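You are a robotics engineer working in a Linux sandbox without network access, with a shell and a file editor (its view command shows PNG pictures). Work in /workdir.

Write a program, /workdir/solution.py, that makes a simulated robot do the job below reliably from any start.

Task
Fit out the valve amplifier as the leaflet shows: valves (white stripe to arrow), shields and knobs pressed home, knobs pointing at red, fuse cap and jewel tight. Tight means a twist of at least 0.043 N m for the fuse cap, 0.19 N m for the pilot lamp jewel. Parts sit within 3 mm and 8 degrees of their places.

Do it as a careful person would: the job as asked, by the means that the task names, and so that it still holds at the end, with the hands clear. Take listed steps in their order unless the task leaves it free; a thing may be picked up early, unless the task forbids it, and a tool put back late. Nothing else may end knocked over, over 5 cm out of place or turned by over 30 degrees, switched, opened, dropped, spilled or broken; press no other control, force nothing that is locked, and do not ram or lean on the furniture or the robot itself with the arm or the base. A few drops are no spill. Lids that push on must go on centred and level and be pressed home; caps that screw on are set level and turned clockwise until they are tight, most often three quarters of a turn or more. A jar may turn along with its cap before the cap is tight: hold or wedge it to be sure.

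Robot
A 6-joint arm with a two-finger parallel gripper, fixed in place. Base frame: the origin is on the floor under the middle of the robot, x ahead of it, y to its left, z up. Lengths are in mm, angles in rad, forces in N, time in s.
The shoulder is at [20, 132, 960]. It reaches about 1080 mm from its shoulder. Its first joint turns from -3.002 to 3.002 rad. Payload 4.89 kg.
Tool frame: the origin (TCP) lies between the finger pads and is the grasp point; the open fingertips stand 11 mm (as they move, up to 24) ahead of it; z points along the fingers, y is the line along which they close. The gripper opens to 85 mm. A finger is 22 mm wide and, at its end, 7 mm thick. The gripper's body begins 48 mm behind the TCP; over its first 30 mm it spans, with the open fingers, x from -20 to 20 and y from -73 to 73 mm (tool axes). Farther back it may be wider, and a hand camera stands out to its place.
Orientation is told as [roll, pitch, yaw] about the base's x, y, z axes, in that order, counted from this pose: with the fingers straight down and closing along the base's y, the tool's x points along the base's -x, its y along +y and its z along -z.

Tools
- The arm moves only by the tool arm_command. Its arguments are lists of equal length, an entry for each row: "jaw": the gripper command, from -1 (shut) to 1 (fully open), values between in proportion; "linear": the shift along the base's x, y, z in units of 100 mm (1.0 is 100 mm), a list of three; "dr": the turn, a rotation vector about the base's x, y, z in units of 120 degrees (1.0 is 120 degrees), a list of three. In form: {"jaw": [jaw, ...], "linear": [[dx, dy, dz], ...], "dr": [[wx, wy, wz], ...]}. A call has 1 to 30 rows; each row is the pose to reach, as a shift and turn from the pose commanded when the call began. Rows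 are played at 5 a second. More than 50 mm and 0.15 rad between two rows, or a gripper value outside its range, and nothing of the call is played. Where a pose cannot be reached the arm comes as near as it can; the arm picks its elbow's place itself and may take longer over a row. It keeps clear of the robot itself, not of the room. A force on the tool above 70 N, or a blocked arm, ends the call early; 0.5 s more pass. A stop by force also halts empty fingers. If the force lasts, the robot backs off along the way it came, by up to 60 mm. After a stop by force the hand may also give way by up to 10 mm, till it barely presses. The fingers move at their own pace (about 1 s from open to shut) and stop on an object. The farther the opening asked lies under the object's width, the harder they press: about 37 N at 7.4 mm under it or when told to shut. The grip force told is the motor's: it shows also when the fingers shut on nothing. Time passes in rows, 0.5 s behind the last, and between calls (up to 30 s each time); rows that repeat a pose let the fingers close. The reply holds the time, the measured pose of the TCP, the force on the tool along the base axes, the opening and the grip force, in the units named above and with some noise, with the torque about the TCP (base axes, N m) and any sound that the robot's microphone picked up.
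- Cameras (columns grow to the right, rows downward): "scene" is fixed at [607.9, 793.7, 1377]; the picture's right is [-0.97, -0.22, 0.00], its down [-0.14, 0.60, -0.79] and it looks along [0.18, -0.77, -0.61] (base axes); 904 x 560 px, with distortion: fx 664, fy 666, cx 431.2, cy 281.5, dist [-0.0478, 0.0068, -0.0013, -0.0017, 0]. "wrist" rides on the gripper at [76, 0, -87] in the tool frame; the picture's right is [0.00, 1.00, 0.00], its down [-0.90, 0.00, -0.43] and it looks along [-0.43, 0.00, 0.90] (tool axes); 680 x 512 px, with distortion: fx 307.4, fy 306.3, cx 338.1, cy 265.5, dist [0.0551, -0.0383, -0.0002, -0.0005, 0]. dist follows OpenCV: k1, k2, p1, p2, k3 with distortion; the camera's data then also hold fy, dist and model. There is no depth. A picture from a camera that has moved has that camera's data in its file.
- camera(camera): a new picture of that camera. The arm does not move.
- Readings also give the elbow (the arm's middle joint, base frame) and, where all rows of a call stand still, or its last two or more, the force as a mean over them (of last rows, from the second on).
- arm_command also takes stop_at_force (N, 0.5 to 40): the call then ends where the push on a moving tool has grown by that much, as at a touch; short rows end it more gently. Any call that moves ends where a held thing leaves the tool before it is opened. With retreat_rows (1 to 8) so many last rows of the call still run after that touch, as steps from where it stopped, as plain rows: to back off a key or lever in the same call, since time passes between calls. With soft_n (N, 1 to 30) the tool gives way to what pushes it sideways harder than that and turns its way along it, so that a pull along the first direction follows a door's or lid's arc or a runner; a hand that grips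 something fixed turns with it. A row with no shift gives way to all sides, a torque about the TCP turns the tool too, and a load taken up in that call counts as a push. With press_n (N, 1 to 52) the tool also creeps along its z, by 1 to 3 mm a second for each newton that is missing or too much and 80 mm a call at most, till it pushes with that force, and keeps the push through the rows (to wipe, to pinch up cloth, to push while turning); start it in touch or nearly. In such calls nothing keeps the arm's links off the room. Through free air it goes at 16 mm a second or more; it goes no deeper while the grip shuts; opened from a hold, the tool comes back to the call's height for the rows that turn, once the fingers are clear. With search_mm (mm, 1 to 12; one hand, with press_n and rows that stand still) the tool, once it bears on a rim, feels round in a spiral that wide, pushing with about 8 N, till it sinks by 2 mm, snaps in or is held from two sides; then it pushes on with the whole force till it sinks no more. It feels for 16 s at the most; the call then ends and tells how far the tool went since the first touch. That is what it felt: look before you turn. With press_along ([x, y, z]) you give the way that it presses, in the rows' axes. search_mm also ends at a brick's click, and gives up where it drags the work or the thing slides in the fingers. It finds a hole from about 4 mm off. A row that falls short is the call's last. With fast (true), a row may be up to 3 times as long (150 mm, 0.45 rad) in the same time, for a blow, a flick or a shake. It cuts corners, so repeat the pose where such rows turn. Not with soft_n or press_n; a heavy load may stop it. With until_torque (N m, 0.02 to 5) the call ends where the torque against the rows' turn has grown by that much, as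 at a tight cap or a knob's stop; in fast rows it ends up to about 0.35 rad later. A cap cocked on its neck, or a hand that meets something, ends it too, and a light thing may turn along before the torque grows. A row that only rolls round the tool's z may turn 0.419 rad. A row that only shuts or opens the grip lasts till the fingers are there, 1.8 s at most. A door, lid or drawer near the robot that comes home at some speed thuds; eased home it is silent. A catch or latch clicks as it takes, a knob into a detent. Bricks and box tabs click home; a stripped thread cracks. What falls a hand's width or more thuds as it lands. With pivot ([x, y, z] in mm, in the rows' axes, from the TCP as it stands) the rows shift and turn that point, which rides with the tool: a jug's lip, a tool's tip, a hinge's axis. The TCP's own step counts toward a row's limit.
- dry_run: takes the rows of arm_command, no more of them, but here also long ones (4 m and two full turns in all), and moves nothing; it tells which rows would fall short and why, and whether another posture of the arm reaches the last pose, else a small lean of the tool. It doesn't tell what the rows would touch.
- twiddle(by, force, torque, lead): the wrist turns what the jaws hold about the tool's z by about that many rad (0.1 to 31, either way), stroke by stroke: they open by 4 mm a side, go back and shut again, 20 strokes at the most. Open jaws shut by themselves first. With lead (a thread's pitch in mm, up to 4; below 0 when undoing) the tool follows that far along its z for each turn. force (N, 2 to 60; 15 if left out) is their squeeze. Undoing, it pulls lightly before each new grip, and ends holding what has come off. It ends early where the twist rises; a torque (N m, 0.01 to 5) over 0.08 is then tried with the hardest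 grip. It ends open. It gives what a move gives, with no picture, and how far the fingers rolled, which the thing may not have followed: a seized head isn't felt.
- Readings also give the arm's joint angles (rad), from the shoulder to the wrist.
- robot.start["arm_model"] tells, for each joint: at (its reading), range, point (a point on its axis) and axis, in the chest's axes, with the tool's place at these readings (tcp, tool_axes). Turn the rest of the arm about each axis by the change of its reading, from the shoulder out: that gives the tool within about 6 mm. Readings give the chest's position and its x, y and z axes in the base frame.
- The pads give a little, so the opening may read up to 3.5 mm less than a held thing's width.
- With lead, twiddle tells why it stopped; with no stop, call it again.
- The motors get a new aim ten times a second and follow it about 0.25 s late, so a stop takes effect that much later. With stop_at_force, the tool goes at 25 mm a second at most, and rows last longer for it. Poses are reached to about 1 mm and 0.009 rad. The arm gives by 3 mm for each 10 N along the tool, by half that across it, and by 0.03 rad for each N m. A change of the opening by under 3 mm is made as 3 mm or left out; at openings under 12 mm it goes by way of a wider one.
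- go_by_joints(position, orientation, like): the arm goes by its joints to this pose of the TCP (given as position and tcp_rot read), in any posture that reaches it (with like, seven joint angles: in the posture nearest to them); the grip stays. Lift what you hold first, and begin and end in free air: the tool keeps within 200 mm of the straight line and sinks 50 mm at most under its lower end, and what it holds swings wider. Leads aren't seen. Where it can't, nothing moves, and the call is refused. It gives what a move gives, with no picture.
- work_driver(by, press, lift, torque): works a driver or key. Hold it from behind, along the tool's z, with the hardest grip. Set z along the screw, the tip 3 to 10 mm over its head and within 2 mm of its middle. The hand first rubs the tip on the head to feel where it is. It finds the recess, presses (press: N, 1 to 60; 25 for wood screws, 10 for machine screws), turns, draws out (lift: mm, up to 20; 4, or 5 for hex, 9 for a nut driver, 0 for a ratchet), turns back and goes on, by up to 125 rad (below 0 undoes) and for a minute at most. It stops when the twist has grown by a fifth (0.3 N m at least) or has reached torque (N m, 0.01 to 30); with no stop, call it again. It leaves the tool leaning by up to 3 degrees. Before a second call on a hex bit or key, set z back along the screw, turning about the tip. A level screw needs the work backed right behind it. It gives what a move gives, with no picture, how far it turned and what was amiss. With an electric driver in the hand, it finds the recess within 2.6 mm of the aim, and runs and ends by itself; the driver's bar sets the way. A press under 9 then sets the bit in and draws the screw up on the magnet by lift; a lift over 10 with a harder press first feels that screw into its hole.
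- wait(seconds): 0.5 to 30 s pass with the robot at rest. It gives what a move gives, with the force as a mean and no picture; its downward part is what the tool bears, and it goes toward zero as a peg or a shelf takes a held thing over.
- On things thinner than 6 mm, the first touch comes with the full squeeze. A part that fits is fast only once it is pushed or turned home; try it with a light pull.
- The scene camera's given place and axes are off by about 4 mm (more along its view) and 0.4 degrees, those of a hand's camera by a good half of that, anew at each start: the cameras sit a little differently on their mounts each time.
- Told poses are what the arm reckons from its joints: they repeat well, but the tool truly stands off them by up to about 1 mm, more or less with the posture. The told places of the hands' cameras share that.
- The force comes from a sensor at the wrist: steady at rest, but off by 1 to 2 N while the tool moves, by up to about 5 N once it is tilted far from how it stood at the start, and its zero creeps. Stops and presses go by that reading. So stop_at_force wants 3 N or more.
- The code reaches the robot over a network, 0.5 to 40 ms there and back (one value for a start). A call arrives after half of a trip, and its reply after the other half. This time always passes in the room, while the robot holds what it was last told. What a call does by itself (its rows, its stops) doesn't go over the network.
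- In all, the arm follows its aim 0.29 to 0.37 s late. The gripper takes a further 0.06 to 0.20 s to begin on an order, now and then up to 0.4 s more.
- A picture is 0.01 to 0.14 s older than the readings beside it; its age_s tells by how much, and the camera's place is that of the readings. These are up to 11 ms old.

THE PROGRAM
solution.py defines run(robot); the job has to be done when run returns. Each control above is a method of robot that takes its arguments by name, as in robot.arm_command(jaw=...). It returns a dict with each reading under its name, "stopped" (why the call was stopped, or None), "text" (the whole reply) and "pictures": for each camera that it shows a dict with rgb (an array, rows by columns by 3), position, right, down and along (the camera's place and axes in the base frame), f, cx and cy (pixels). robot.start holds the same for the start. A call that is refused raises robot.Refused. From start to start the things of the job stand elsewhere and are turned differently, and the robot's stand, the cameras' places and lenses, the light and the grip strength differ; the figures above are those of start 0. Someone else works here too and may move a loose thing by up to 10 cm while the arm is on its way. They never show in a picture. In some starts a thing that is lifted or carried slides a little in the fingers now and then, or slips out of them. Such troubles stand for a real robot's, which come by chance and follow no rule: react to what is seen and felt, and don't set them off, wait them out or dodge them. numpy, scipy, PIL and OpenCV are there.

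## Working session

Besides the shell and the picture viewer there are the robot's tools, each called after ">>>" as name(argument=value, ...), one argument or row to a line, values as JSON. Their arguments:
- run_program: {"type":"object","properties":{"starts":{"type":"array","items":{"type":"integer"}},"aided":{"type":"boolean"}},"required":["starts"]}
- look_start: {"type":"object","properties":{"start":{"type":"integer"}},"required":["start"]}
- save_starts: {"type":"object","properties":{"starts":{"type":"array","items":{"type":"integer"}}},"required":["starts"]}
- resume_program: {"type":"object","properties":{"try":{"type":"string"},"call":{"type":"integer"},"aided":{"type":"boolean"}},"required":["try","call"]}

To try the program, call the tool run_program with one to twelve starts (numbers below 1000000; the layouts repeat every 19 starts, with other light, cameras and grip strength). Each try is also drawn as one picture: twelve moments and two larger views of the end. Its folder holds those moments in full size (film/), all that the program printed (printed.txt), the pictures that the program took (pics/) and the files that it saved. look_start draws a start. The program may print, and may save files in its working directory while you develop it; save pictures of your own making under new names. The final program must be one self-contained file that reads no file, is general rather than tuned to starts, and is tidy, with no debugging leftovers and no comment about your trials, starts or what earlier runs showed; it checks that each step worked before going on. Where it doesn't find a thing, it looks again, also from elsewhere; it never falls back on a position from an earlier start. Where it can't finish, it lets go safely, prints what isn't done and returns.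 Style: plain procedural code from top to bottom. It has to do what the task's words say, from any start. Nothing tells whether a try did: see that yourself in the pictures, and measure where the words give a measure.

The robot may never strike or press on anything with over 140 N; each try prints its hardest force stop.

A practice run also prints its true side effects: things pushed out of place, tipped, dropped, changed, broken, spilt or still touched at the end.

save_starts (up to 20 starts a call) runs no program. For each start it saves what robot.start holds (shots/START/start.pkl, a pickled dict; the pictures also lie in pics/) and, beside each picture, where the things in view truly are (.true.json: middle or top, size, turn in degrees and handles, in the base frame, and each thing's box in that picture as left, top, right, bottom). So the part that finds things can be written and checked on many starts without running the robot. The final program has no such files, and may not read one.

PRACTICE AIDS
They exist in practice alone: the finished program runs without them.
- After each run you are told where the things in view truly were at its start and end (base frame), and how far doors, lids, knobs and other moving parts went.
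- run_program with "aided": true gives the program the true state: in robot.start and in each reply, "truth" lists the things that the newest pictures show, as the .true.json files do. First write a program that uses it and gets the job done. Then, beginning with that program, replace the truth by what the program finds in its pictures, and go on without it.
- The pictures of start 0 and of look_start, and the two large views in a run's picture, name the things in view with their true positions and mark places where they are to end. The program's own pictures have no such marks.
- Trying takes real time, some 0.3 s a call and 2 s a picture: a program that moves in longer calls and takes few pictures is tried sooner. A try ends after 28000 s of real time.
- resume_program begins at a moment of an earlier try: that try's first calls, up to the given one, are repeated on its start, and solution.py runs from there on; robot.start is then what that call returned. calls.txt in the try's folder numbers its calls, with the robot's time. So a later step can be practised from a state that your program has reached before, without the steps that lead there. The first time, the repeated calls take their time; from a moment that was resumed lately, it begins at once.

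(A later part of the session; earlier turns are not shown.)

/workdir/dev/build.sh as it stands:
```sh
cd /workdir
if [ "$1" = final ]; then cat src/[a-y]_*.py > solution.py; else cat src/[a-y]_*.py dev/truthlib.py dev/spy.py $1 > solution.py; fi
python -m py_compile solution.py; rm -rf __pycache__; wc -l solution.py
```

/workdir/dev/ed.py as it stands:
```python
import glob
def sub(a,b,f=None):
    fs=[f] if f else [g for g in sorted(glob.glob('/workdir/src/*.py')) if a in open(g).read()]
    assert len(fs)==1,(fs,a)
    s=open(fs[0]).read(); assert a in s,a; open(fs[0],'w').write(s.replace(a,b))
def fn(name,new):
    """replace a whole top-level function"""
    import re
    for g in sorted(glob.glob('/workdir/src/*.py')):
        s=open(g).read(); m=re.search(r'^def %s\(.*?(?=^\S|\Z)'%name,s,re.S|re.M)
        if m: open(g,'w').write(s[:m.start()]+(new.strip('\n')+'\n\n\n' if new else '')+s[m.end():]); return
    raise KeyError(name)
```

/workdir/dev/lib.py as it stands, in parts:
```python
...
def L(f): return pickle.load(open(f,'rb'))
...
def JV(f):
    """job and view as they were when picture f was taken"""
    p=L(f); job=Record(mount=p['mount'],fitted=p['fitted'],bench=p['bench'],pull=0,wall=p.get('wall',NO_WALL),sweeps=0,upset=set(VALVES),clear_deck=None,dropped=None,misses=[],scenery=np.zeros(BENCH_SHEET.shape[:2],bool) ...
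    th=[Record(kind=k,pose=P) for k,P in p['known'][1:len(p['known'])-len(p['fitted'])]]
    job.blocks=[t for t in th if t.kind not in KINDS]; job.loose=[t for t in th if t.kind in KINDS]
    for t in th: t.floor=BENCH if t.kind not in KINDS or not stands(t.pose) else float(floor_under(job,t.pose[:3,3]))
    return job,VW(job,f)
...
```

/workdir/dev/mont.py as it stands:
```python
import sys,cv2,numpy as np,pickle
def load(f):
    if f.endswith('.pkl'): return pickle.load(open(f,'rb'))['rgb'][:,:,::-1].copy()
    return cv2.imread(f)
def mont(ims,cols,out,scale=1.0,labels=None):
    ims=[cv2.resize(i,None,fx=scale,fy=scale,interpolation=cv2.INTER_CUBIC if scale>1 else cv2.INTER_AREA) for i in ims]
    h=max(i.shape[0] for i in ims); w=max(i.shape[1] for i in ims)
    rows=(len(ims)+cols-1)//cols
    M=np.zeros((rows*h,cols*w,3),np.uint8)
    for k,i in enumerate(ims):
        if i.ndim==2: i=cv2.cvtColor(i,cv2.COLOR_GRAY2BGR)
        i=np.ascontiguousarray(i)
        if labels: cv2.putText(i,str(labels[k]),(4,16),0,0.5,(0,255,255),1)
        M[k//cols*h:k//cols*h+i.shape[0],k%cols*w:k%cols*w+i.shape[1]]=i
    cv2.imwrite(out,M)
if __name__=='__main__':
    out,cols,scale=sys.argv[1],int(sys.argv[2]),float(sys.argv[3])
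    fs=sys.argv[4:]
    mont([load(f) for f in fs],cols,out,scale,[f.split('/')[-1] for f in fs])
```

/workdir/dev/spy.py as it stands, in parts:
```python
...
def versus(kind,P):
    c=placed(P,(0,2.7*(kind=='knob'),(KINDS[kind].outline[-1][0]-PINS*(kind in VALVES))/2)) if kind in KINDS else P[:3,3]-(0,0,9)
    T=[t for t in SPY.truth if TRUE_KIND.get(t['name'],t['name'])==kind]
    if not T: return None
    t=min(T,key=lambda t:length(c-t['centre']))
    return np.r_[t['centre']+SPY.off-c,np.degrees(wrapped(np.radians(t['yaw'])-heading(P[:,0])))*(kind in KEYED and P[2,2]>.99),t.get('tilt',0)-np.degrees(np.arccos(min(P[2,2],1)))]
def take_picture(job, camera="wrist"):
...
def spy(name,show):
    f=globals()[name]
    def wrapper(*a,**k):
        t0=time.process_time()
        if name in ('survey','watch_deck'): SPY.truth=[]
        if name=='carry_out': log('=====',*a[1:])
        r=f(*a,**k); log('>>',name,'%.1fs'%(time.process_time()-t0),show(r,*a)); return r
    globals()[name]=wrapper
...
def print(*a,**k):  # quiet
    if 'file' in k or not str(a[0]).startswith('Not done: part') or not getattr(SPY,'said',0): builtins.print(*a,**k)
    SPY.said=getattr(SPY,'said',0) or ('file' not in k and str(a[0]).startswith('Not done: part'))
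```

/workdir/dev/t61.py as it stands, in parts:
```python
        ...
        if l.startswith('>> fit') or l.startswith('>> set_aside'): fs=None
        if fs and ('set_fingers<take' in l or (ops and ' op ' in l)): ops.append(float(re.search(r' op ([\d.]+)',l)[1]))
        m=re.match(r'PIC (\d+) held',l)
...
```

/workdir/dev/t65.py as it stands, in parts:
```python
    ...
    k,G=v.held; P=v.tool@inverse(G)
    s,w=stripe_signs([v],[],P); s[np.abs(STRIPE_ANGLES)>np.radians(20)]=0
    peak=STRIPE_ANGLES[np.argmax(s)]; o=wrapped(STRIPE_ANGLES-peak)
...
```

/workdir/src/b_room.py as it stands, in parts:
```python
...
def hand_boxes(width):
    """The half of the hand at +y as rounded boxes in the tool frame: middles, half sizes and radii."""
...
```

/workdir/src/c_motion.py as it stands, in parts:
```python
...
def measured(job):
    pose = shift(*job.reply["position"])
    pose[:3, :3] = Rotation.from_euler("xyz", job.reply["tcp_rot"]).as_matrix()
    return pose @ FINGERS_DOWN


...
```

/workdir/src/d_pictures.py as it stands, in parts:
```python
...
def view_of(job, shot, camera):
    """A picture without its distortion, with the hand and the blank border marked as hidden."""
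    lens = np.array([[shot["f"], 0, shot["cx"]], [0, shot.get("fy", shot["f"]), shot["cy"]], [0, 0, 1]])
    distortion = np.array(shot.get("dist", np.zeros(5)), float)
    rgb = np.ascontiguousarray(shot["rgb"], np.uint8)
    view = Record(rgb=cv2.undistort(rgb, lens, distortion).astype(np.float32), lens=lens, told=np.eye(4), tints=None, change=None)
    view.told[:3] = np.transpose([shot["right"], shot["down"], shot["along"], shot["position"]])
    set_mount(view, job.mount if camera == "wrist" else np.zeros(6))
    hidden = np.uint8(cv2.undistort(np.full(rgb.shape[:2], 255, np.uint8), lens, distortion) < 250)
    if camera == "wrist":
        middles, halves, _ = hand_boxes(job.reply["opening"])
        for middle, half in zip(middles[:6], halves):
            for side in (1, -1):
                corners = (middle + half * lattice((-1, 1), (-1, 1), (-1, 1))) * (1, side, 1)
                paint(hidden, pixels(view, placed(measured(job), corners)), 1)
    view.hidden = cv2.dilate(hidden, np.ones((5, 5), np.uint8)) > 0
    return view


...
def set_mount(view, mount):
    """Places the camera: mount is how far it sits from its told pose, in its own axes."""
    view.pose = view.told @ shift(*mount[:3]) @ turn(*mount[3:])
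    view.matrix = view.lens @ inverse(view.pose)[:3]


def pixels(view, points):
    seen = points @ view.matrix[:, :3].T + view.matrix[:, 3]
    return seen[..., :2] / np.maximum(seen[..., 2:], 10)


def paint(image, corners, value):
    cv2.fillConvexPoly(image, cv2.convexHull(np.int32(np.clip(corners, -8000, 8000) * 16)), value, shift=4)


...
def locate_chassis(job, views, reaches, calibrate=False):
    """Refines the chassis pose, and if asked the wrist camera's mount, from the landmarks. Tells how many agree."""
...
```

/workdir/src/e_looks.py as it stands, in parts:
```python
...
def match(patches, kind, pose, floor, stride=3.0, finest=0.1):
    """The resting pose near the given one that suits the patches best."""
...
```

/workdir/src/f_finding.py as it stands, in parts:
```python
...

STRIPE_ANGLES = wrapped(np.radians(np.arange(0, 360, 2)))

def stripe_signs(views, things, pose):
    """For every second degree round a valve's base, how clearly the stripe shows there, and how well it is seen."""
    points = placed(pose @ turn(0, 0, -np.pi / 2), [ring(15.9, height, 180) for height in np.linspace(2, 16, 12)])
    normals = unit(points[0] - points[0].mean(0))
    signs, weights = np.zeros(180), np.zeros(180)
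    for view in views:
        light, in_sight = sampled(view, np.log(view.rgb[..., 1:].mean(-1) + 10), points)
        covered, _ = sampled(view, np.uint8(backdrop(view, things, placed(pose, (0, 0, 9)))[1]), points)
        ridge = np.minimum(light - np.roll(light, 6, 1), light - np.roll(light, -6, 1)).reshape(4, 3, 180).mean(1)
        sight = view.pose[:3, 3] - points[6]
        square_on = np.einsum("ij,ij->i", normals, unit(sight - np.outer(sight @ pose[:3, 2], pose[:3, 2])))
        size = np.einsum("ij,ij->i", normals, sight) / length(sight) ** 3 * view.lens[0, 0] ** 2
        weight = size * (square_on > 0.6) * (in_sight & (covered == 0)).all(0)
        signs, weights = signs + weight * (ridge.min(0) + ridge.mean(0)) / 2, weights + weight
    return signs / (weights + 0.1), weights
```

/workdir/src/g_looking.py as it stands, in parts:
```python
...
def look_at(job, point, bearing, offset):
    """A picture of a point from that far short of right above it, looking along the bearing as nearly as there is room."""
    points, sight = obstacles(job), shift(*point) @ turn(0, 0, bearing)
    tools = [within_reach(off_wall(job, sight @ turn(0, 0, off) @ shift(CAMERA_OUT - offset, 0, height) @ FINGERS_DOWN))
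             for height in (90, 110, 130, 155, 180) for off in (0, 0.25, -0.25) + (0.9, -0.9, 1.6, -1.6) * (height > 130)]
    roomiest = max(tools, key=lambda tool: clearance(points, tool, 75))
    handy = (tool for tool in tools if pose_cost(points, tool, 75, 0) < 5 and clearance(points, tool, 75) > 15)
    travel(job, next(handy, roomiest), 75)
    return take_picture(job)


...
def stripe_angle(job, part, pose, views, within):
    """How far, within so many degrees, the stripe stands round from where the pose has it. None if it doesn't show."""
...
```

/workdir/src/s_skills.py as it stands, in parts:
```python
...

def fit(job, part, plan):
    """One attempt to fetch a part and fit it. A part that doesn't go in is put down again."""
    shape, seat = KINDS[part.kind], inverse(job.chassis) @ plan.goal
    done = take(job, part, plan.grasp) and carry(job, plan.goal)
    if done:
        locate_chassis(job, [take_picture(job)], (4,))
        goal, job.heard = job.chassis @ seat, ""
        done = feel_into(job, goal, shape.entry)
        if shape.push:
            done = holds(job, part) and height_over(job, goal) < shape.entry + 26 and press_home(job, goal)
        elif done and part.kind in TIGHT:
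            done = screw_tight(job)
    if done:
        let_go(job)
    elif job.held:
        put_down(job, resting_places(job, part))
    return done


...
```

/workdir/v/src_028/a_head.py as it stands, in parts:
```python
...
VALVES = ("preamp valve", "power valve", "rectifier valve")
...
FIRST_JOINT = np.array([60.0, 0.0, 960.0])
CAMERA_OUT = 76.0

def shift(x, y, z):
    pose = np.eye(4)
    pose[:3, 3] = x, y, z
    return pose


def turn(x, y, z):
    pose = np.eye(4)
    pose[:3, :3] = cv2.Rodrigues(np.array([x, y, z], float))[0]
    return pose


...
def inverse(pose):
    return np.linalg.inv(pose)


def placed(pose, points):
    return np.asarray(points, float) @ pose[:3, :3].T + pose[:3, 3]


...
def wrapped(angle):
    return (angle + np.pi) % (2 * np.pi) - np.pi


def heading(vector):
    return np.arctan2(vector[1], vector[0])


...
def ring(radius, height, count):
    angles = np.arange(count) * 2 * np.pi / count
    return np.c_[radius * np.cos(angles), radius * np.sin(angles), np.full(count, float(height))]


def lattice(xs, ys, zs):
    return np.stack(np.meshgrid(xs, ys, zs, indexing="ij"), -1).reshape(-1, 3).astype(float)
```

```bash
cd /workdir && cat > dev/t67.py <<'E'
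from lib import *
import re
def sets(pattern):
    for d in sorted(glob.glob(f'/workdir/runs/{pattern}')):
        lines=open(d+'/log.txt').read().split('\n'); cur=None
        for i,l in enumerate(lines):
            if l.startswith('>> find_stripe') and 'True' in l: fs=float(re.search(r'err \[(.*)\]',l)[1].split()[3])
            if l.startswith('GRIPPIC'): cur=[]
            m=re.match(r'PIC (\d+) (\w+)',l)
            if m and cur is not None:
                e=[float(x) for x in lines[i+1][8:-1].split()] if lines[i+1].startswith('INHAND [') else None
                cur.append((d+'/s%03d%s.pkl'%(int(m[1]),m[2]),e))
            if l.startswith('>> fit') and cur:
                if len(cur)>1: yield d.split('start')[1],fs,cur
                cur=None
def measure(v,G):
    P=v.tool@inverse(G)
    s,w=stripe_signs([v],[],P); s[np.abs(STRIPE_ANGLES)>np.radians(24)]=0
    peak=STRIPE_ANGLES[np.argmax(s)]; o=wrapped(STRIPE_ANGLES-peak)
    return (np.degrees(peak+np.average(o,weights=np.maximum(s-s.max()/3,0)*(abs(o)<.25))) if s.max()>0.1 else np.nan),s.max()
if __name__=='__main__':
  E=[]
  for s,fs,cur in sets(sys.argv[1]):
    V=[JV(f)[1] for f,e in cur]; k,G=V[1].held
    M=np.array([measure(v,G) for v in V]); tr=np.array([e[3] if e else np.nan for f,e in cur[1:]])
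    d=M[1:,0]-M[0,0]; err=d-(tr-fs); E.append(np.r_[err,[np.nan]*3][:3])
    if np.nanmax(abs(tr))>2.5 or not abs(err[0])<2 or np.nanmax(abs(err))>3: print(s,k[:4],'%.0f t%.0f'%(np.degrees(heading(G[:,1]))%360,np.degrees(np.arccos(-G[2,2]))),'fs',fs,'true',np.round(tr-fs,1),'seen',np.round(d,1),'q',np.round(M[:,1],2))
  E=np.array(E); print(len(E),np.isfinite(E).sum(0),np.nanmean(E,0),np.nanstd(E,0),np.nanmax(abs(E),0))
E
cd dev; OMP_NUM_THREADS=1 python3 t67.py '032_*' 2>&1 | grep -v Warn
```

```text
119 prea 214 t0 fs 0.4 true [-2.8 -2.8 -2.8] seen [-8.3 -8.  -7.3] q [0.79 0.39 0.56 0.58]
119 prea 146 t0 fs 0.0 true [-0.3 -0.3 -0.3] seen [ 9.4 11.7 10.6] q [0.75 0.58 0.36 0.45]
119 powe 214 t5 fs 0.9 true [-2.3 -2.3 -2.4] seen [-6.6 -7.6 -5.7] q [0.87 0.53 0.49 0.49]
120 prea 214 t10 fs 0.4 true [-0.1 -0.1 -0.2] seen [ 2.6  1.  -0.4] q [0.96 0.69 0.86 0.49]
120 powe 214 t5 fs 1.9 true [ 0.3  0.3 -0.8] seen [2.7 3.3 2.8] q [0.88 1.01 0.53 0.65]
120 powe 214 t5 fs -2.5 true [-0.3 -0.4 -0.3] seen [9.2 7.4 8.1] q [0.8  0.4  0.23 0.31]
121 prea 236 t18 fs 1.2 true [4.3 5.4 5.3] seen [nan nan nan] q [0.03 0.   0.   0.  ]
121 prea 169 t0 fs 0.5 true [-0.2 -0.4 -0.4] seen [7.5 7.4 7.5] q [1.16 0.77 0.67 0.5 ]
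121 powe 124 t24 fs 3.7 true [-0.3 -0.3 -0.3] seen [nan nan nan] q [0. 0. 0. 0.]
121 powe 124 t10 fs 1.0 true [-2.1 -2.7 -2.7] seen [nan nan nan] q [0.05 0.   0.   0.  ]
121 powe 146 t5 fs 2.2 true [-0.9  0.   0. ] seen [10.7 11.8  9.5] q [0.97 0.65 0.56 0.52]
121 rect 146 t5 fs 2.8 true [-0.3 -0.4  0.6] seen [10.3 11.1  8.6] q [0.58 0.35 0.27 0.25]
126 prea 169 t0 fs 0.5 true [-0.7 -0.8 -0.8] seen [3.5 3.8 2.7] q [1.19 0.52 0.34 0.51]
126 prea 169 t0 fs 0.4 true [-0.5  0.2  0.1] seen [2.4 2.5 2.1] q [1.09 0.66 0.33 0.34]
126 powe 146 t5 fs 1.0 true [-0.8 -0.8 -1. ] seen [nan nan nan] q [0.9  0.07 0.08 0.09]
126 powe 146 t5 fs 1.2 true [-0.4 -0.5 -0.5] seen [3.5 3.4 2.4] q [0.7  0.15 0.35 0.4 ]
128 prea 146 t0 fs 1.3 true [1.4 1.3 1.3] seen [13.8  nan 12.6] q [0.97 0.16 0.08 0.11]
128 powe 214 t5 fs 0.4 true [-0.1 -0.1 -0.1] seen [-5.1 -6.  -4. ] q [0.8  0.37 0.23 0.4 ]
128 powe 146 t5 fs 1.0 true [1.5 1.5 1.5] seen [-0.9 -0.3  0.3] q [0.41 0.29 0.26 0.31]
128 rect 169 t10 fs 1.3 true [-0.6  0.   0. ] seen [11.3  8.5  7.2] q [0.83 0.25 0.33 0.4 ]
33 prea 146 t0 fs 1.0 true [-0.3 -0.3 -0.3] seen [10.6 11.6 11.4] q [0.79 0.58 0.4  0.34]
33 prea 169 t5 fs 2.4 true [-0.8 -0.7 -0.7] seen [2.4 2.1 3.8] q [0.6  0.43 0.19 0.21]
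33 powe 214 t5 fs 0.5 true [ 0.  0. -1.] seen [-2.6 -3.2 -2. ] q [0.91 0.57 0.44 0.47]
33 powe 146 t5 fs 2.3 true [1.2 1.3 1.3] seen [-0.4  0.4 -1.6] q [0.28 0.29 0.16 0.15]
33 rect 169 t10 fs -0.1 true [ 0.  -0.1 -0.1] seen [9.1 8.5 6.8] q [0.77 0.45 0.37 0.3 ]
38 prea 214 t10 fs -0.6 true [-2.6 -2.7 -2.7] seen [7.9 8.5 8.3] q [0.92 0.95 0.69 0.42]
38 prea 169 t0 fs -1.1 true [0.9 1.5 1.6] seen [6.7 6.5 5.6] q [1.31 0.94 0.77 0.44]
38 powe 214 t5 fs 2.2 true [-0.8 -0.8 -0.8] seen [11.1  9.7 10.8] q [1.03 0.85 0.66 0.7 ]
38 powe 214 t10 fs 1.0 true [ 0.7 -0.4 -0.3] seen [8.4 7.8 9.5] q [0.9  0.9  0.69 0.65]
38 rect 214 t0 fs 1.3 true [0.  0.5 0.5] seen [12.3 11.6 13.2] q [0.3  0.5  0.53 0.49]
43 prea 214 t0 fs 0.4 true [0.3 0.3 0.2] seen [-2.5 -2.7  nan] q [0.86 0.47 0.65 0.03]
43 prea 146 t0 fs 1.2 true [0.5 0.4 0.4] seen [-9.8 -8.1 -8. ] q [0.91 0.48 0.32 0.28]
43 powe 124 t10 fs 1.8 true [-3.1 -3.2 -3.1] seen [nan nan nan] q [0. 0. 0. 0.]
43 rect 214 t0 fs 0.9 true [-0.3 -0.3 -0.3] seen [-4.1 -4.4 -3.4] q [0.85 0.45 0.55 0.25]
45 prea 236 t18 fs -0.2 true [0.5 1.3 1.2] seen [nan nan nan] q [0. 0. 0. 0.]
45 prea 169 t0 fs 0.9 true [-0.8  0.1  0.1] seen [-4.5 -5.2 -4.8] q [1.12 0.45 0.33 0.33]
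45 powe 124 t21 fs 2.8 true [0.1 0.  0.2] seen [nan nan nan] q [0. 0. 0. 0.]
45 powe 146 t5 fs 1.4 true [-0.3 -0.4 -0.4] seen [nan nan nan] q [0.66 0.   0.   0.  ]
45 rect 146 t5 fs 3.1 true [0.3 0.9 1.8] seen [-2.6  nan -0.5] q [0.68 0.15 0.05 0.17]
57 prea 214 t10 fs -0.7 true [0.3 0.3 0.3] seen [12.1 10.4  9.8] q [0.85 1.   0.75 0.5 ]
57 prea 169 t0 fs -1.2 true [0.7 1.2 1.3] seen [3.6 2.4 2.7] q [1.21 0.61 0.73 0.19]
57 powe 214 t5 fs 0.9 true [0.7 0.6 0.6] seen [11.3 11.1 12. ] q [1.14 0.58 0.72 0.62]
57 powe 214 t10 fs 0.6 true [-1.1 -1.1 -1. ] seen [10.5  8.4  9.3] q [0.83 0.65 0.55 0.59]
57 rect 214 t0 fs 0.4 true [0.9 1.  1.1] seen [19.2 22.4 20.8] q [0.4  0.16 0.23 0.11]
76 prea 214 t5 fs 0.7 true [-0.4  0.   0. ] seen [-5.5 -4.8 -5.2] q [1.   0.98 0.76 0.27]
76 prea 169 t0 fs -0.3 true [0.  0.9 0.9] seen [-9.  -9.  -8.4] q [1.23 0.96 0.68 0.54]
76 powe 214 t5 fs 0.6 true [-0.3 -0.4 -0.4] seen [-8.8 -9.2 -8.2] q [1.2  1.02 0.79 0.71]
76 powe 214 t10 fs 1.4 true [-0.9 -1.  -2. ] seen [-4.9 -5.6 -6.4] q [1.03 0.94 0.88 0.84]
76 rect 214 t0 fs -0.1 true [-0.5  0.   0.1] seen [-7.4  nan  nan] q [0.92 0.73 0.06 0.  ]
76 rect 214 t0 fs 0.4 true [0.3 0.1 0.1] seen [-7.3 -5.7 -4.1] q [0.87 0.73 0.54 0.53]
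78 prea 169 t5 fs 0.2 true [-0.5 -0.5 -0.5] seen [3.8 3.1 4.2] q [1.09 0.88 0.81 0.77]
78 prea 214 t0 fs 0.8 true [-2.1 -2.1 -2.2] seen [ 2.  -0.1 -0.8] q [0.7  0.7  0.66 0.45]
78 rect 214 t0 fs 1.3 true [-0.5 -0.5 -0.5] seen [3.  1.5 1.8] q [0.89 0.68 0.5  0.54]
62 [54 51 52] [2.74 2.66 2.87] [6.76 6.67 6.32] [18.34 21.44 19.65]
```

```bash
cd /workdir && cat > dev/t68.py <<'E'
from t67 import *
ims=[]
for s,fs,cur in list(sets('032_start57'))+list(sets('032_start76'))[:1]:
    V=[JV(f)[1] for f,e in cur][:2]; k,G=V[1].held; col=[]
    for v in V:
        P=v.tool@inverse(G); c=np.array([340,300.]); z=2.0
        M=np.array([[z,0,125-z*c[0]],[0,z,125-z*c[1]]])
        im=np.uint8(255*(np.clip(cv2.warpAffine(v.rgb[...,::-1].copy(),M,(250,250),flags=cv2.INTER_CUBIC),0,255)/255)**0.75)
        for p in pixels(v,placed(P,ring(15.75,0,24))): cv2.circle(im,tuple(np.int32((p-c)*z+125)),0,(0,255,255))
        for p in pixels(v,placed(P,[(0,-15.9,0),(0,-15.9,18)])): cv2.circle(im,tuple(np.int32((p-c)*z+125)),1,(0,255,0),-1)
        col.append(im); print(s,k[:4],(inverse(v.tool)@v.told)[:3,3],L(v.file)['mount']*[1,1,1,1e3,1e3,1e3],L(v.file).get('age_s'))
    ims.append(np.vstack(col))
cv2.imwrite('/workdir/v/a.png',np.hstack(ims))
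E
cd dev; OMP_NUM_THREADS=1 python3 t68.py
```

```text
57 prea [ 75.19   1.08 -86.27] [ 1.29 -0.62  0.84  0.52 -0.39  1.07] 0.048
57 prea [ 75.89  -1.45 -86.83] [ 1.29 -0.62  0.84  0.52 -0.39  1.07] 0.038
57 prea [ 76.67   0.26 -86.39] [ 1.29 -0.62  0.84  0.52 -0.39  1.07] 0.032
57 prea [ 74.98  -0.87 -86.73] [ 1.29 -0.62  0.84  0.52 -0.39  1.07] 0.024
57 powe [ 76.07   1.2  -86.86] [ 1.29 -0.62  0.84  0.52 -0.39  1.07] 0.041
57 powe [ 75.91  -1.15 -86.42] [ 1.29 -0.62  0.84  0.52 -0.39  1.07] 0.029
57 powe [ 75.07   0.87 -86.34] [ 1.29 -0.62  0.84  0.52 -0.39  1.07] 0.039
57 powe [ 75.81  -1.02 -86.74] [ 1.29 -0.62  0.84  0.52 -0.39  1.07] 0.02
57 rect [ 75.87   1.07 -86.86] [ 1.29 -0.62  0.84  0.52 -0.39  1.07] 0.043
57 rect [ 75.64  -0.7  -86.66] [ 1.29 -0.62  0.84  0.52 -0.39  1.07] 0.043
76 prea [ 76.91  -0.36 -86.79] [-0.4   0.3  -0.53  1.47  1.3  -0.76] 0.053
76 prea [ 74.84   0.94 -86.68] [-0.4   0.3  -0.53  1.47  1.3  -0.76] 0.049
```

View /workdir/v/a.png

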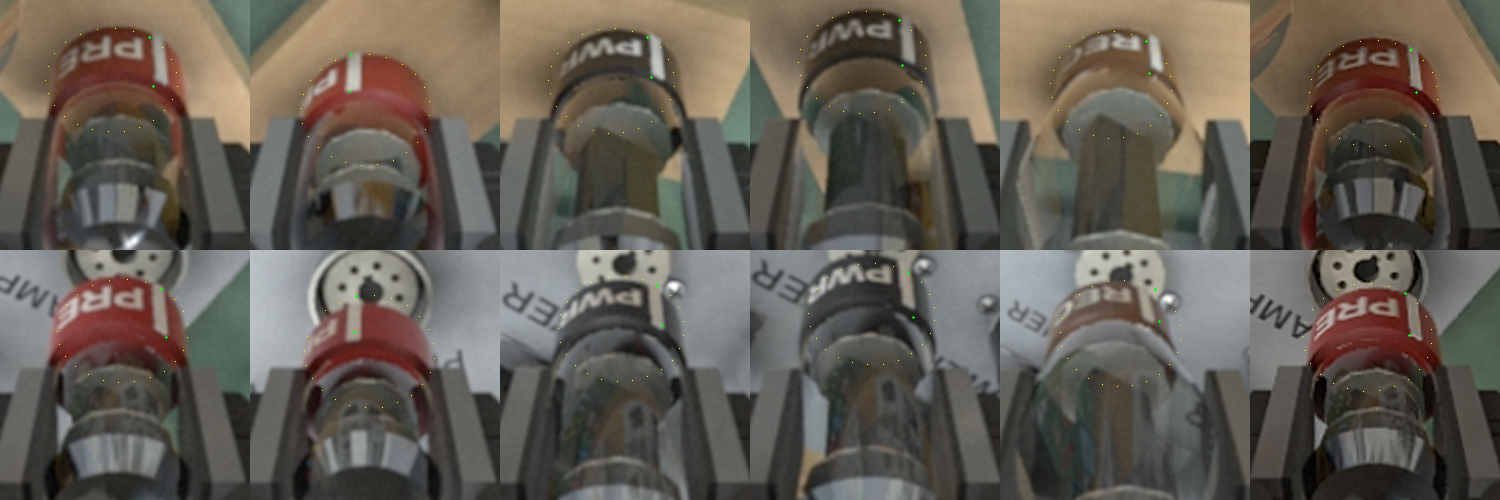

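```bash
cd /workdir && cat > dev/t69.py <<'E'
from lib import *
import re
for d in sorted(glob.glob('/workdir/runs/032_*')+glob.glob('/workdir/runs/030_*')):
    A=[];b=[];rot=[]
    for f in sorted(glob.glob(d+'/s[0-9]*.pkl')):
        if 'scene' in f: continue
        p=L(f); T=p['tool']; A.append(np.c_[T[:3,:3],np.eye(3)]); b.append(np.array(p['position'])-T[:3,3])
        rot.append(Rotation.from_matrix(T[:3,:3].T@np.transpose([p['right'],p['down'],p['along']])))
    A=np.vstack(A); b=np.concatenate(b); x=np.linalg.lstsq(A,b,rcond=None)[0]; res=(A@x-b).reshape(-1,3)
    rv=np.array([(r*rot[0].inv()).as_rotvec() for r in rot])
    E=np.array([[float(v) for v in l.strip()[8:-1].split()] for l in open(d+'/log.txt') if l.startswith('INHAND [')])
    print(d[-12:],'mount',x[:3],'base off',x[3:],'res',res.std(0),'rot sd mrad',np.round(1e3*rv.std(0),1),'INHAND',np.median(E[:,:3],0))
for s in range(4):
    st=L(f'/workdir/shots/{s}/start.pkl'); p=st['pictures']['wrist']; print(st['position'],st['tcp_rot'],p['position'],np.array(p['position'])-st['position'],st.get('chest position',st.get('chest_position')))
print(st.keys())
E
cd dev; OMP_NUM_THREADS=1 python3 t69.py
```

```text
030_start119 mount [ 75.68   0.01 -86.97] base off [ 0.87  0.25 -0.23] res [0.2  0.18 0.16] rot sd mrad [1.  1.  0.6] INHAND [1.6 0.1 0.1]
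030_start120 mount [ 75.68   0.01 -86.94] base off [ 0.2  -0.92 -0.23] res [0.16 0.17 0.16] rot sd mrad [0.8 0.7 0.6] INHAND [-0.5 -0.6  0. ]
030_start121 mount [ 75.7   -0.04 -87.04] base off [ 0.31  0.9  -0.3 ] res [0.17 0.17 0.15] rot sd mrad [0.7 0.7 0.7] INHAND [0.1 0.9 0. ]
030_start126 mount [ 75.72   0.01 -86.92] base off [ 0.88  0.5  -0.22] res [0.17 0.16 0.15] rot sd mrad [0.9 0.8 0.6] INHAND [ 0.65 -0.2   0.  ]
030_start128 mount [ 75.71  -0.02 -87.08] base off [ 0.92  1.01 -0.47] res [0.14 0.16 0.15] rot sd mrad [1.2 1.2 0.6] INHAND [ 0.7  0.7 -0.2]
032_start119 mount [ 75.68  -0.01 -86.89] base off [ 0.88  0.22 -0.13] res [0.17 0.17 0.16] rot sd mrad [1.1 1.1 0.6] INHAND [2.1 0.  0.4]
032_start120 mount [ 75.72   0.02 -86.88] base off [ 0.19 -0.91 -0.14] res [0.15 0.15 0.15] rot sd mrad [0.7 0.7 0.7] INHAND [ 0.2 -0.3  0.2]
032_start121 mount [ 75.69   0.01 -87.07] base off [ 0.31  0.91 -0.37] res [0.16 0.18 0.17] rot sd mrad [0.7 0.8 0.6] INHAND [1.2  0.95 0.  ]
032_start126 mount [ 75.71  -0.01 -87.16] base off [ 0.88  0.48 -0.47] res [0.15 0.17 0.16] rot sd mrad [0.8 0.7 0.6] INHAND [ 1.3 -0.4  0.2]
032_start128 mount [ 75.7   -0.04 -86.97] base off [ 0.88  1.02 -0.33] res [0.17 0.17 0.17] rot sd mrad [1.2 1.3 0.6] INHAND [2.  1.7 0.3]
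/032_start33 mount [ 75.7    0.03 -86.96] base off [ 0.81  0.84 -0.3 ] res [0.15 0.16 0.17] rot sd mrad [1.1 1.2 0.6] INHAND [1.3 1.7 0.3]
/032_start38 mount [ 75.66  -0.04 -86.83] base off [-0.44  1.19 -0.15] res [0.16 0.17 0.15] rot sd mrad [0.7 0.8 0.6] INHAND [0.6 1.8 0.3]
/032_start43 mount [ 75.69  -0.02 -87.18] base off [-0.4  -0.76 -0.42] res [0.16 0.15 0.17] rot sd mrad [0.6 0.6 0.7] INHAND [-0.9 -1.   0.1]
/032_start45 mount [ 75.71   0.02 -87.15] base off [ 1.14 -0.49 -0.48] res [0.16 0.17 0.15] rot sd mrad [0.9 0.8 0.7] INHAND [ 2.4 -1.5 -0.1]
/032_start57 mount [ 75.69  -0.   -86.83] base off [-0.5   0.98 -0.12] res [0.15 0.16 0.18] rot sd mrad [1.1 1.  0.6] INHAND [-0.1  1.3  0.3]
/032_start76 mount [ 75.72  -0.   -87.05] base off [-0.31 -1.26 -0.4 ] res [0.15 0.16 0.16] rot sd mrad [1.  1.4 0.6] INHAND [ 0.3  -1.05 -0.2 ]
/032_start78 mount [ 75.7    0.   -86.99] base off [ 0.94 -0.65 -0.34] res [0.13 0.16 0.16] rot sd mrad [1.1 1.  0.6] INHAND [-0.2 -0.9  0.3]
[463.0, 263.0, 1041.0] [0.0, 0.0, 0.0] [ 385.6  261.8 1127.4] [-77.4  -1.2  86.4] [0.1, 0.1, 960.0]
[272.6, 363.4, 1079.3] [0.0, -0.002, 0.0] [ 198.1  362.7 1165.8] [-74.5  -0.7  86.5] [-0.1, 0.1, 960.1]
[535.0, 70.7, 1067.5] [0.002, 0.0, -0.004] [ 460.1   70.5 1154.3] [-74.9  -0.2  86.8] [0.0, -0.0, 960.0]
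[417.5, -273.4, 1114.8] [0.0, 0.0, 0.001] [ 342.3 -272.1 1201.5] [-75.2   1.3  86.7] [0.1, -0.1, 959.9]
dict_keys(['stopped', 'text', 't', 'position', 'tcp_rot', 'force', 'torque', 'opening', 'gripper_force', 'joint angles', 'elbow', 'chest position', 'chest axes', 'pictures', 'arm_model'])
```

```bash
cd /workdir && cat > dev/e20.py <<'E'
from ed import *
sub('CAMERA_OUT = 76.0','WRIST_CAMERA = (75.7, 0.0, -87.0)')
sub('shift(CAMERA_OUT - offset','shift(WRIST_CAMERA[0] - offset')
sub('''    """A picture without its distortion, with the hand and the blank border marked as hidden."""
''','''    """A picture without its distortion, with the hand and the blank border marked as hidden.

    The wrist camera is placed by the hand's own reading, so that what it sees agrees with where the hand goes.
    """
''')
sub('''    set_mount(view, job.mount if camera == "wrist" else np.zeros(6))
    hidden = np.uint8(cv2.undistort(np.full(rgb.shape[:2], 255, np.uint8), lens, distortion) < 250)
    if camera == "wrist":
''','''    hidden = np.uint8(cv2.undistort(np.full(rgb.shape[:2], 255, np.uint8), lens, distortion) < 250)
    if camera == "wrist":
        view.told[:3, 3] = placed(measured(job), WRIST_CAMERA)
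''')
sub('''    view.hidden = cv2.dilate(hidden, np.ones((5, 5), np.uint8)) > 0
''','''    view.hidden = cv2.dilate(hidden, np.ones((5, 5), np.uint8)) > 0
    set_mount(view, job.mount if camera == "wrist" else np.zeros(6))
''')
E
cd dev; python3 e20.py; grep -n CAMERA_OUT ../src/*.py *.py | grep -v "^e[0-9]"; export OMP_NUM_THREADS=1; python3 t61.py | grep -v "^  "; (python3 t65.py > /tmp/o65 &  python3 t67.py '032_*' 2>&1 | grep -v Warn; wait; cat /tmp/o65)
```

```text
Traceback (most recent call last):
  File "/workdir/dev/t67.py", line 24, in <module>
    V=[JV(f)[1] for f,e in cur]; k,G=V[1].held
       ~~^^^
  File "/workdir/dev/lib.py", line 38, in JV
    return job,VW(job,f)
               ~~^^^^^^^
  File "/workdir/dev/lib.py", line 16, in VW
    v=view_of(job,p,'scene' if 'scene' in f else 'wrist'); v.truth=p['truth']; v.tool=T; v.held=p['held']; v.file=f
  File "/workdir/src/d_pictures.py", line 20, in view_of
    paint(hidden, pixels(view, placed(measured(job), corners)), 1)
                  ~~~~~~^^^^^^^^^^^^^^^^^^^^^^^^^^^^^^^^^^^^^^
  File "/workdir/src/d_pictures.py", line 37, in pixels
    seen = points @ view.matrix[:, :3].T + view.matrix[:, 3]
                    ^^^^^^^^^^^
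AttributeError: 'types.SimpleNamespace' object has no attribute 'matrix'Traceback (most recent call last):
  File "/workdir/dev/t61.py", line 17, in <module>
    rows.append((d[-12:],fs[0],np.degrees(heading(G[:,1])),np.degrees(np.arccos(-G[2,2])),fs[1],e[3],e[4],ops[0],ops[-1],int(m[1]))); fs=None
                                                                                                          ~~~^^^
IndexError: list index out of range
Traceback (most recent call last):
  File "/workdir/dev/t65.py", line 6, in <module>
    try: job,v=JV(d+'/s%03dheld.pkl'%r[9])
               ~~^^^^^^^^^^^^^^^^^^^^^^^^^
  File "/workdir/dev/lib.py", line 38, in JV
    return job,VW(job,f)
               ~~^^^^^^^
  File "/workdir/dev/lib.py", line 16, in VW
    v=view_of(job,p,'scene' if 'scene' in f else 'wrist'); v.truth=p['truth']; v.tool=T; v.held=p['held']; v.file=f
  File "/workdir/src/d_pictures.py", line 20, in view_of
    paint(hidden, pixels(view, placed(measured(job), corners)), 1)
                  ~~~~~~^^^^^^^^^^^^^^^^^^^^^^^^^^^^^^^^^^^^^^
  File "/workdir/src/d_pictures.py", line 37, in pixels
    seen = points @ view.matrix[:, :3].T + view.matrix[:, 3]
                    ^^^^^^^^^^^
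AttributeError: 'types.SimpleNamespace' object has no attribute 'matrix'
```

```bash
cd /workdir && cat > dev/e21.py <<'E'
from ed import *
fn('view_of','''
def view_of(job, shot, camera):
    """A picture without its distortion, with the hand and the blank border marked as hidden.

    The wrist camera is placed by the hand's own reading, so that what it sees agrees with where the hand goes.
    """
    lens = np.array([[shot["f"], 0, shot["cx"]], [0, shot.get("fy", shot["f"]), shot["cy"]], [0, 0, 1]])
    distortion = np.array(shot.get("dist", np.zeros(5)), float)
    rgb = np.ascontiguousarray(shot["rgb"], np.uint8)
    view = Record(rgb=cv2.undistort(rgb, lens, distortion).astype(np.float32), lens=lens, told=np.eye(4), tints=None, change=None)
    position = placed(measured(job), WRIST_CAMERA) if camera == "wrist" else shot["position"]
    view.told[:3] = np.transpose([shot["right"], shot["down"], shot["along"], position])
    set_mount(view, job.mount if camera == "wrist" else np.zeros(6))
    hidden = np.uint8(cv2.undistort(np.full(rgb.shape[:2], 255, np.uint8), lens, distortion) < 250)
    if camera == "wrist":
        middles, halves, _ = hand_boxes(job.reply["opening"])
        for middle, half in zip(middles[:6], halves):
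            for side in (1, -1):
                corners = (middle + half * lattice((-1, 1), (-1, 1), (-1, 1))) * (1, side, 1)
                paint(hidden, pixels(view, placed(measured(job), corners)), 1)
    view.hidden = cv2.dilate(hidden, np.ones((5, 5), np.uint8)) > 0
    return view
''')
E
cd dev; python3 e21.py; sed -i "s/'set_fingers<take' in l or/'set_fingers<take' in l or 'set_fingers<set_f' in l or/" t61.py; export OMP_NUM_THREADS=1; python3 t61.py | grep -v "^  "; (python3 t65.py > /tmp/o65 &  python3 t67.py '032_*' 2>&1 | grep -v Warn; wait; cat /tmp/o65)
```

```text
120 powe 214 t5 fs -2.5 true [-0.3 -0.4 -0.3] seen [ 1.2  1.1 -0.2] q [0.38 0.35 0.3  0.41]
121 prea 236 t18 fs 1.2 true [4.3 5.4 5.3] seen [nan nan nan] q [0. 0. 0. 0.]
121 powe 124 t24 fs 3.7 true [-0.3 -0.3 -0.3] seen [nan nan nan] q [0. 0. 0. 0.]
121 powe 124 t10 fs 1.0 true [-2.1 -2.7 -2.7] seen [nan nan nan] q [0. 0. 0. 0.]
121 rect 146 t5 fs 2.8 true [-0.3 -0.4  0.6] seen [ 0.1  1.5 -0.5] q [0.64 0.34 0.19 0.19]
126 rect 146 t0 fs -0.9 true [0.6 1.6 1.5] seen [-1.3 -2.7 -3.1] q [0.75 0.62 0.27 0.24]
128 prea 146 t0 fs 1.3 true [1.4 1.3 1.3] seen [ 1.1 -0.6 -0.3] q [1.   0.33 0.22 0.21]
128 powe 214 t5 fs 0.4 true [-0.1 -0.1 -0.1] seen [-3.  -3.2 -1.8] q [0.91 0.87 0.69 0.6 ]
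128 powe 146 t5 fs 1.0 true [1.5 1.5 1.5] seen [-0.8  nan  nan] q [0.21 0.14 0.   0.05]
128 rect 169 t10 fs 1.3 true [-0.6  0.   0. ] seen [ 0.5 -0.7 -3. ] q [0.82 0.41 0.34 0.32]
33 prea 169 t5 fs 2.4 true [-0.8 -0.7 -0.7] seen [1.5 nan 0.5] q [0.25 0.31 0.06 0.11]
33 powe 146 t5 fs 2.3 true [1.2 1.3 1.3] seen [nan nan nan] q [0.09 0.19 0.   0.  ]
38 prea 214 t10 fs -0.6 true [-2.6 -2.7 -2.7] seen [-2.3 -2.8 -2.9] q [0.94 0.96 0.74 0.53]
43 prea 146 t0 fs 1.2 true [0.5 0.4 0.4] seen [-2.3 -1.6 -2.5] q [0.92 0.48 0.37 0.32]
43 powe 124 t10 fs 1.8 true [-3.1 -3.2 -3.1] seen [nan nan nan] q [0. 0. 0. 0.]
45 prea 236 t18 fs -0.2 true [0.5 1.3 1.2] seen [nan nan nan] q [0. 0. 0. 0.]
45 powe 124 t21 fs 2.8 true [0.1 0.  0.2] seen [nan nan nan] q [0. 0. 0. 0.]
45 powe 146 t5 fs 1.4 true [-0.3 -0.4 -0.4] seen [nan nan nan] q [0.24 0.   0.   0.  ]
45 rect 146 t5 fs 3.1 true [0.3 0.9 1.8] seen [-0.4  1.1  0.2] q [0.51 0.26 0.24 0.13]
57 powe 214 t10 fs 0.6 true [-1.1 -1.1 -1. ] seen [ 2.4  0.8 -0.1] q [0.92 0.66 0.53 0.55]
57 rect 214 t0 fs 0.4 true [0.9 1.  1.1] seen [12.  12.1 12.6] q [0.82 0.17 0.3  0.1 ]
78 powe 214 t5 fs 0.4 true [-1.2 -1.1 -1.1] seen [ 1.1  0.5 -0.6] q [0.74 0.77 0.59 0.65]
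62 [54 51 51] [0.19 0.14 0.06] [1.93 2.04 2.16] [11.07 11.1  11.48]
pream 0 135 open  4 seen 0 >.1 0 
pream 0 135 steep 2 seen 0 >.1 0 
pream 135 175 open  48 seen 48 >.1 48 mean -1.0 sd 1.5 max 4.3
pream 135 175 steep 7 seen 6 >.1 6 mean -0.6 sd 1.1 max 1.8
pream 175 185 open  8 seen 8 >.1 8 mean -1.6 sd 1.4 max 3.9
pream 185 225 open  50 seen 50 >.1 50 mean -1.8 sd 1.3 max 4.5
pream 185 225 steep 1 seen 1 >.1 1 mean -2.0 sd 0.0 max 2.0
pream 225 361 open  8 seen 1 >.1 1 mean 3.2 sd 0.0 max 3.2
pream 225 361 steep 2 seen 0 >.1 0 
power 0 135 open  2 seen 0 >.1 0 
power 135 175 open  17 seen 14 >.1 16 mean -1.3 sd 1.3 max 3.4
power 135 175 steep 15 seen 7 >.1 14 mean -0.1 sd 1.4 max 2.0
power 185 225 open  65 seen 63 >.1 65 mean -1.6 sd 1.1 max 4.4
power 185 225 steep 1 seen 0 >.1 0 
power 225 361 steep 2 seen 0 >.1 0 
recti 135 175 open  2 seen 2 >.1 2 mean -1.2 sd 0.2 max 1.5
recti 135 175 steep 9 seen 7 >.1 8 mean -3.9 sd 3.9 max 9.9
recti 185 225 open  34 seen 32 >.1 33 mean -1.1 sd 1.5 max 3.9
recti 185 225 steep 6 seen 3 >.1 4 mean 1.3 sd 1.4 max 2.9Traceback (most recent call last):
  File "/workdir/dev/t61.py", line 11, in <module>
    if fs and ('set_fingers<take' in l or 'set_fingers<set_f' in l or (ops and ' op ' in l)): ops.append(float(re.search(r' op ([\d.]+)',l)[1]))
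                                                                                                               ~~~~~~~~~~~~~~~~~~~~~~~~~~~~^^^
TypeError: 'NoneType' object is not subscriptable
```

```bash
cd /workdir/dev && sed -i "s/    if fs and (/    if fs and ' op ' in l and (/" t61.py && export OMP_NUM_THREADS=1 && python3 t61.py | grep -v "^  " && sed -i 's/np.radians(20)/np.radians(13)/' t65.py && python3 t65.py >/dev/null && python3 - <<'E'
import pickle,numpy as np
O=pickle.load(open('/workdir/v/inhand.pkl','rb')); A=np.array([o[:7] for o in O]); e=A[:,4]-A[:,3]+1.2
for lo,hi in ((.1,.15),(.15,.2),(.2,.25),(.25,.3),(.3,.4),(.4,9)):
    m=(A[:,5]>lo)&(A[:,5]<=hi); print(lo,hi,m.sum(),e[m].mean().round(2),e[m].std().round(2),abs(e[m]).max().round(1))
for o,x in zip(O,e):
    if o[5]>.15 and abs(x)>3.2: print(np.round(o[:7],2),o[7:])
for g in (0,.5,.7,1):
    r=A[:,3]-1.2-np.where(A[:,5]>.2,g*(A[:,4]),0); print(g,r.mean().round(2),r.std().round(2),np.sort(abs(r))[-6:].round(1))
E
```

```text
preamp 166 stripe err mean 0.33 sd 0.87 max 3.7 turn sd 1.26
power 138 stripe err mean 1.16 sd 1.18 max 3.7 turn sd 1.52
rectifier 69 stripe err mean 0.96 sd 1.30 max 4.1 turn sd 0.91
0.1 0.15 8 -0.31 2.73 4.2
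0.15 0.2 9 1.79 2.62 7.9
0.2 0.25 6 1.25 1.42 4.1
0.25 0.3 7 1.31 1.64 4.4
0.3 0.4 20 0.36 2.25 8.1
0.4 9 261 -0.34 1.5 8.7
[  2.   160.    66.44  -4.4   -9.44   0.7    0.9 ] ('/017_start36', 42)
[  2.   168.75  58.7   -0.3  -10.23   0.45   0.3 ] ('/020_start33', 52)
[  1.   150.    83.33   1.3    3.59   0.56   0.8 ] ('/020_start45', 48)
[ 2.0000e+00  2.1375e+02  6.7650e+01  1.0000e-01  3.0000e+00  2.2000e-01
 -7.0000e-01] ('/020_start45', 63)
[  2.   168.75  56.77   0.4   -8.89   0.32   1.4 ] ('/020_start55', 52)
[  1.   150.    57.15   1.8    3.84   0.43   2.  ] ('/020_start56', 39)
[ 0.000e+00  1.500e+02  9.227e+01  5.000e-01  2.840e+00  1.100e+00
 -1.000e-01] ('/022_start58', 27)
[  0.   150.    92.26   0.4    3.41   1.06   0.2 ] ('/023_start58', 27)
[ 1.000e+00  2.200e+02  7.465e+01 -4.400e+00 -2.000e+00  1.700e-01
  9.000e-01] ('/025_start78', 78)
[  0.   230.   100.02   0.8    4.     0.3    1.1 ] ('/025_start92', 19)
[ 0.000e+00  2.100e+02  8.402e+01  5.000e-01 -4.000e+00  9.600e-01
 -2.000e-01] ('/026_start76', 19)
[2.0000e+00 2.1375e+02 7.5900e+01 1.3000e+00 8.0400e+00 1.7000e-01
 4.0000e-01] ('/032_start57', 89)
0 -0.6 1.6 [5.6 5.6 5.7 5.7 7.2 7.8]
0.5 -0.21 1.25 [3.6 3.9 4.  4.3 5.6 7.2]
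0.7 -0.05 1.34 [4.  4.3 5.4 5.6 5.7 7.2]
1 0.18 1.69 [4.3 4.4 5.6 7.2 8.1 8.7]
```

```bash
cd /workdir && cat > dev/e22.py <<'E'
from ed import *
sub('''STRIPE_ANGLES = wrapped(''','''STRIPE = np.radians(-91)
STRIPE_ANGLES = wrapped(''')
sub('''    points = placed(pose @ turn(0, 0, -np.pi / 2), [ring(15.9''','''    points = placed(pose @ turn(0, 0, STRIPE), [ring(15.9''')
sub('''def fit(job, part, plan):''','''def check_aim(job):
    """Looks where the chassis is now, and whether a valve has rolled in the fingers. Seen so steeply, a roll counts for half."""
    part, view = job.held, take_picture(job)
    locate_chassis(job, [view], (4,))
    if part.kind in VALVES:
        roll = stripe_angle(job, part, measured(job) @ inverse(part.grasp), [view], 13) or 0
        part.grasp = turn(0, 0, -roll / 2) @ part.grasp


def fit(job, part, plan):''')
sub('''        locate_chassis(job, [take_picture(job)], (4,))
        goal, job.heard''','''        check_aim(job)
        goal, job.heard''')
E
cd dev; python3 e22.py; cat >> spy.py <<'E'
spy('check_aim',lambda r,job:versus(job.held.kind,measured(job)@inverse(job.held.grasp)))
E
cd ..; sh dev/build.sh
```

```text
1855 solution.py
```

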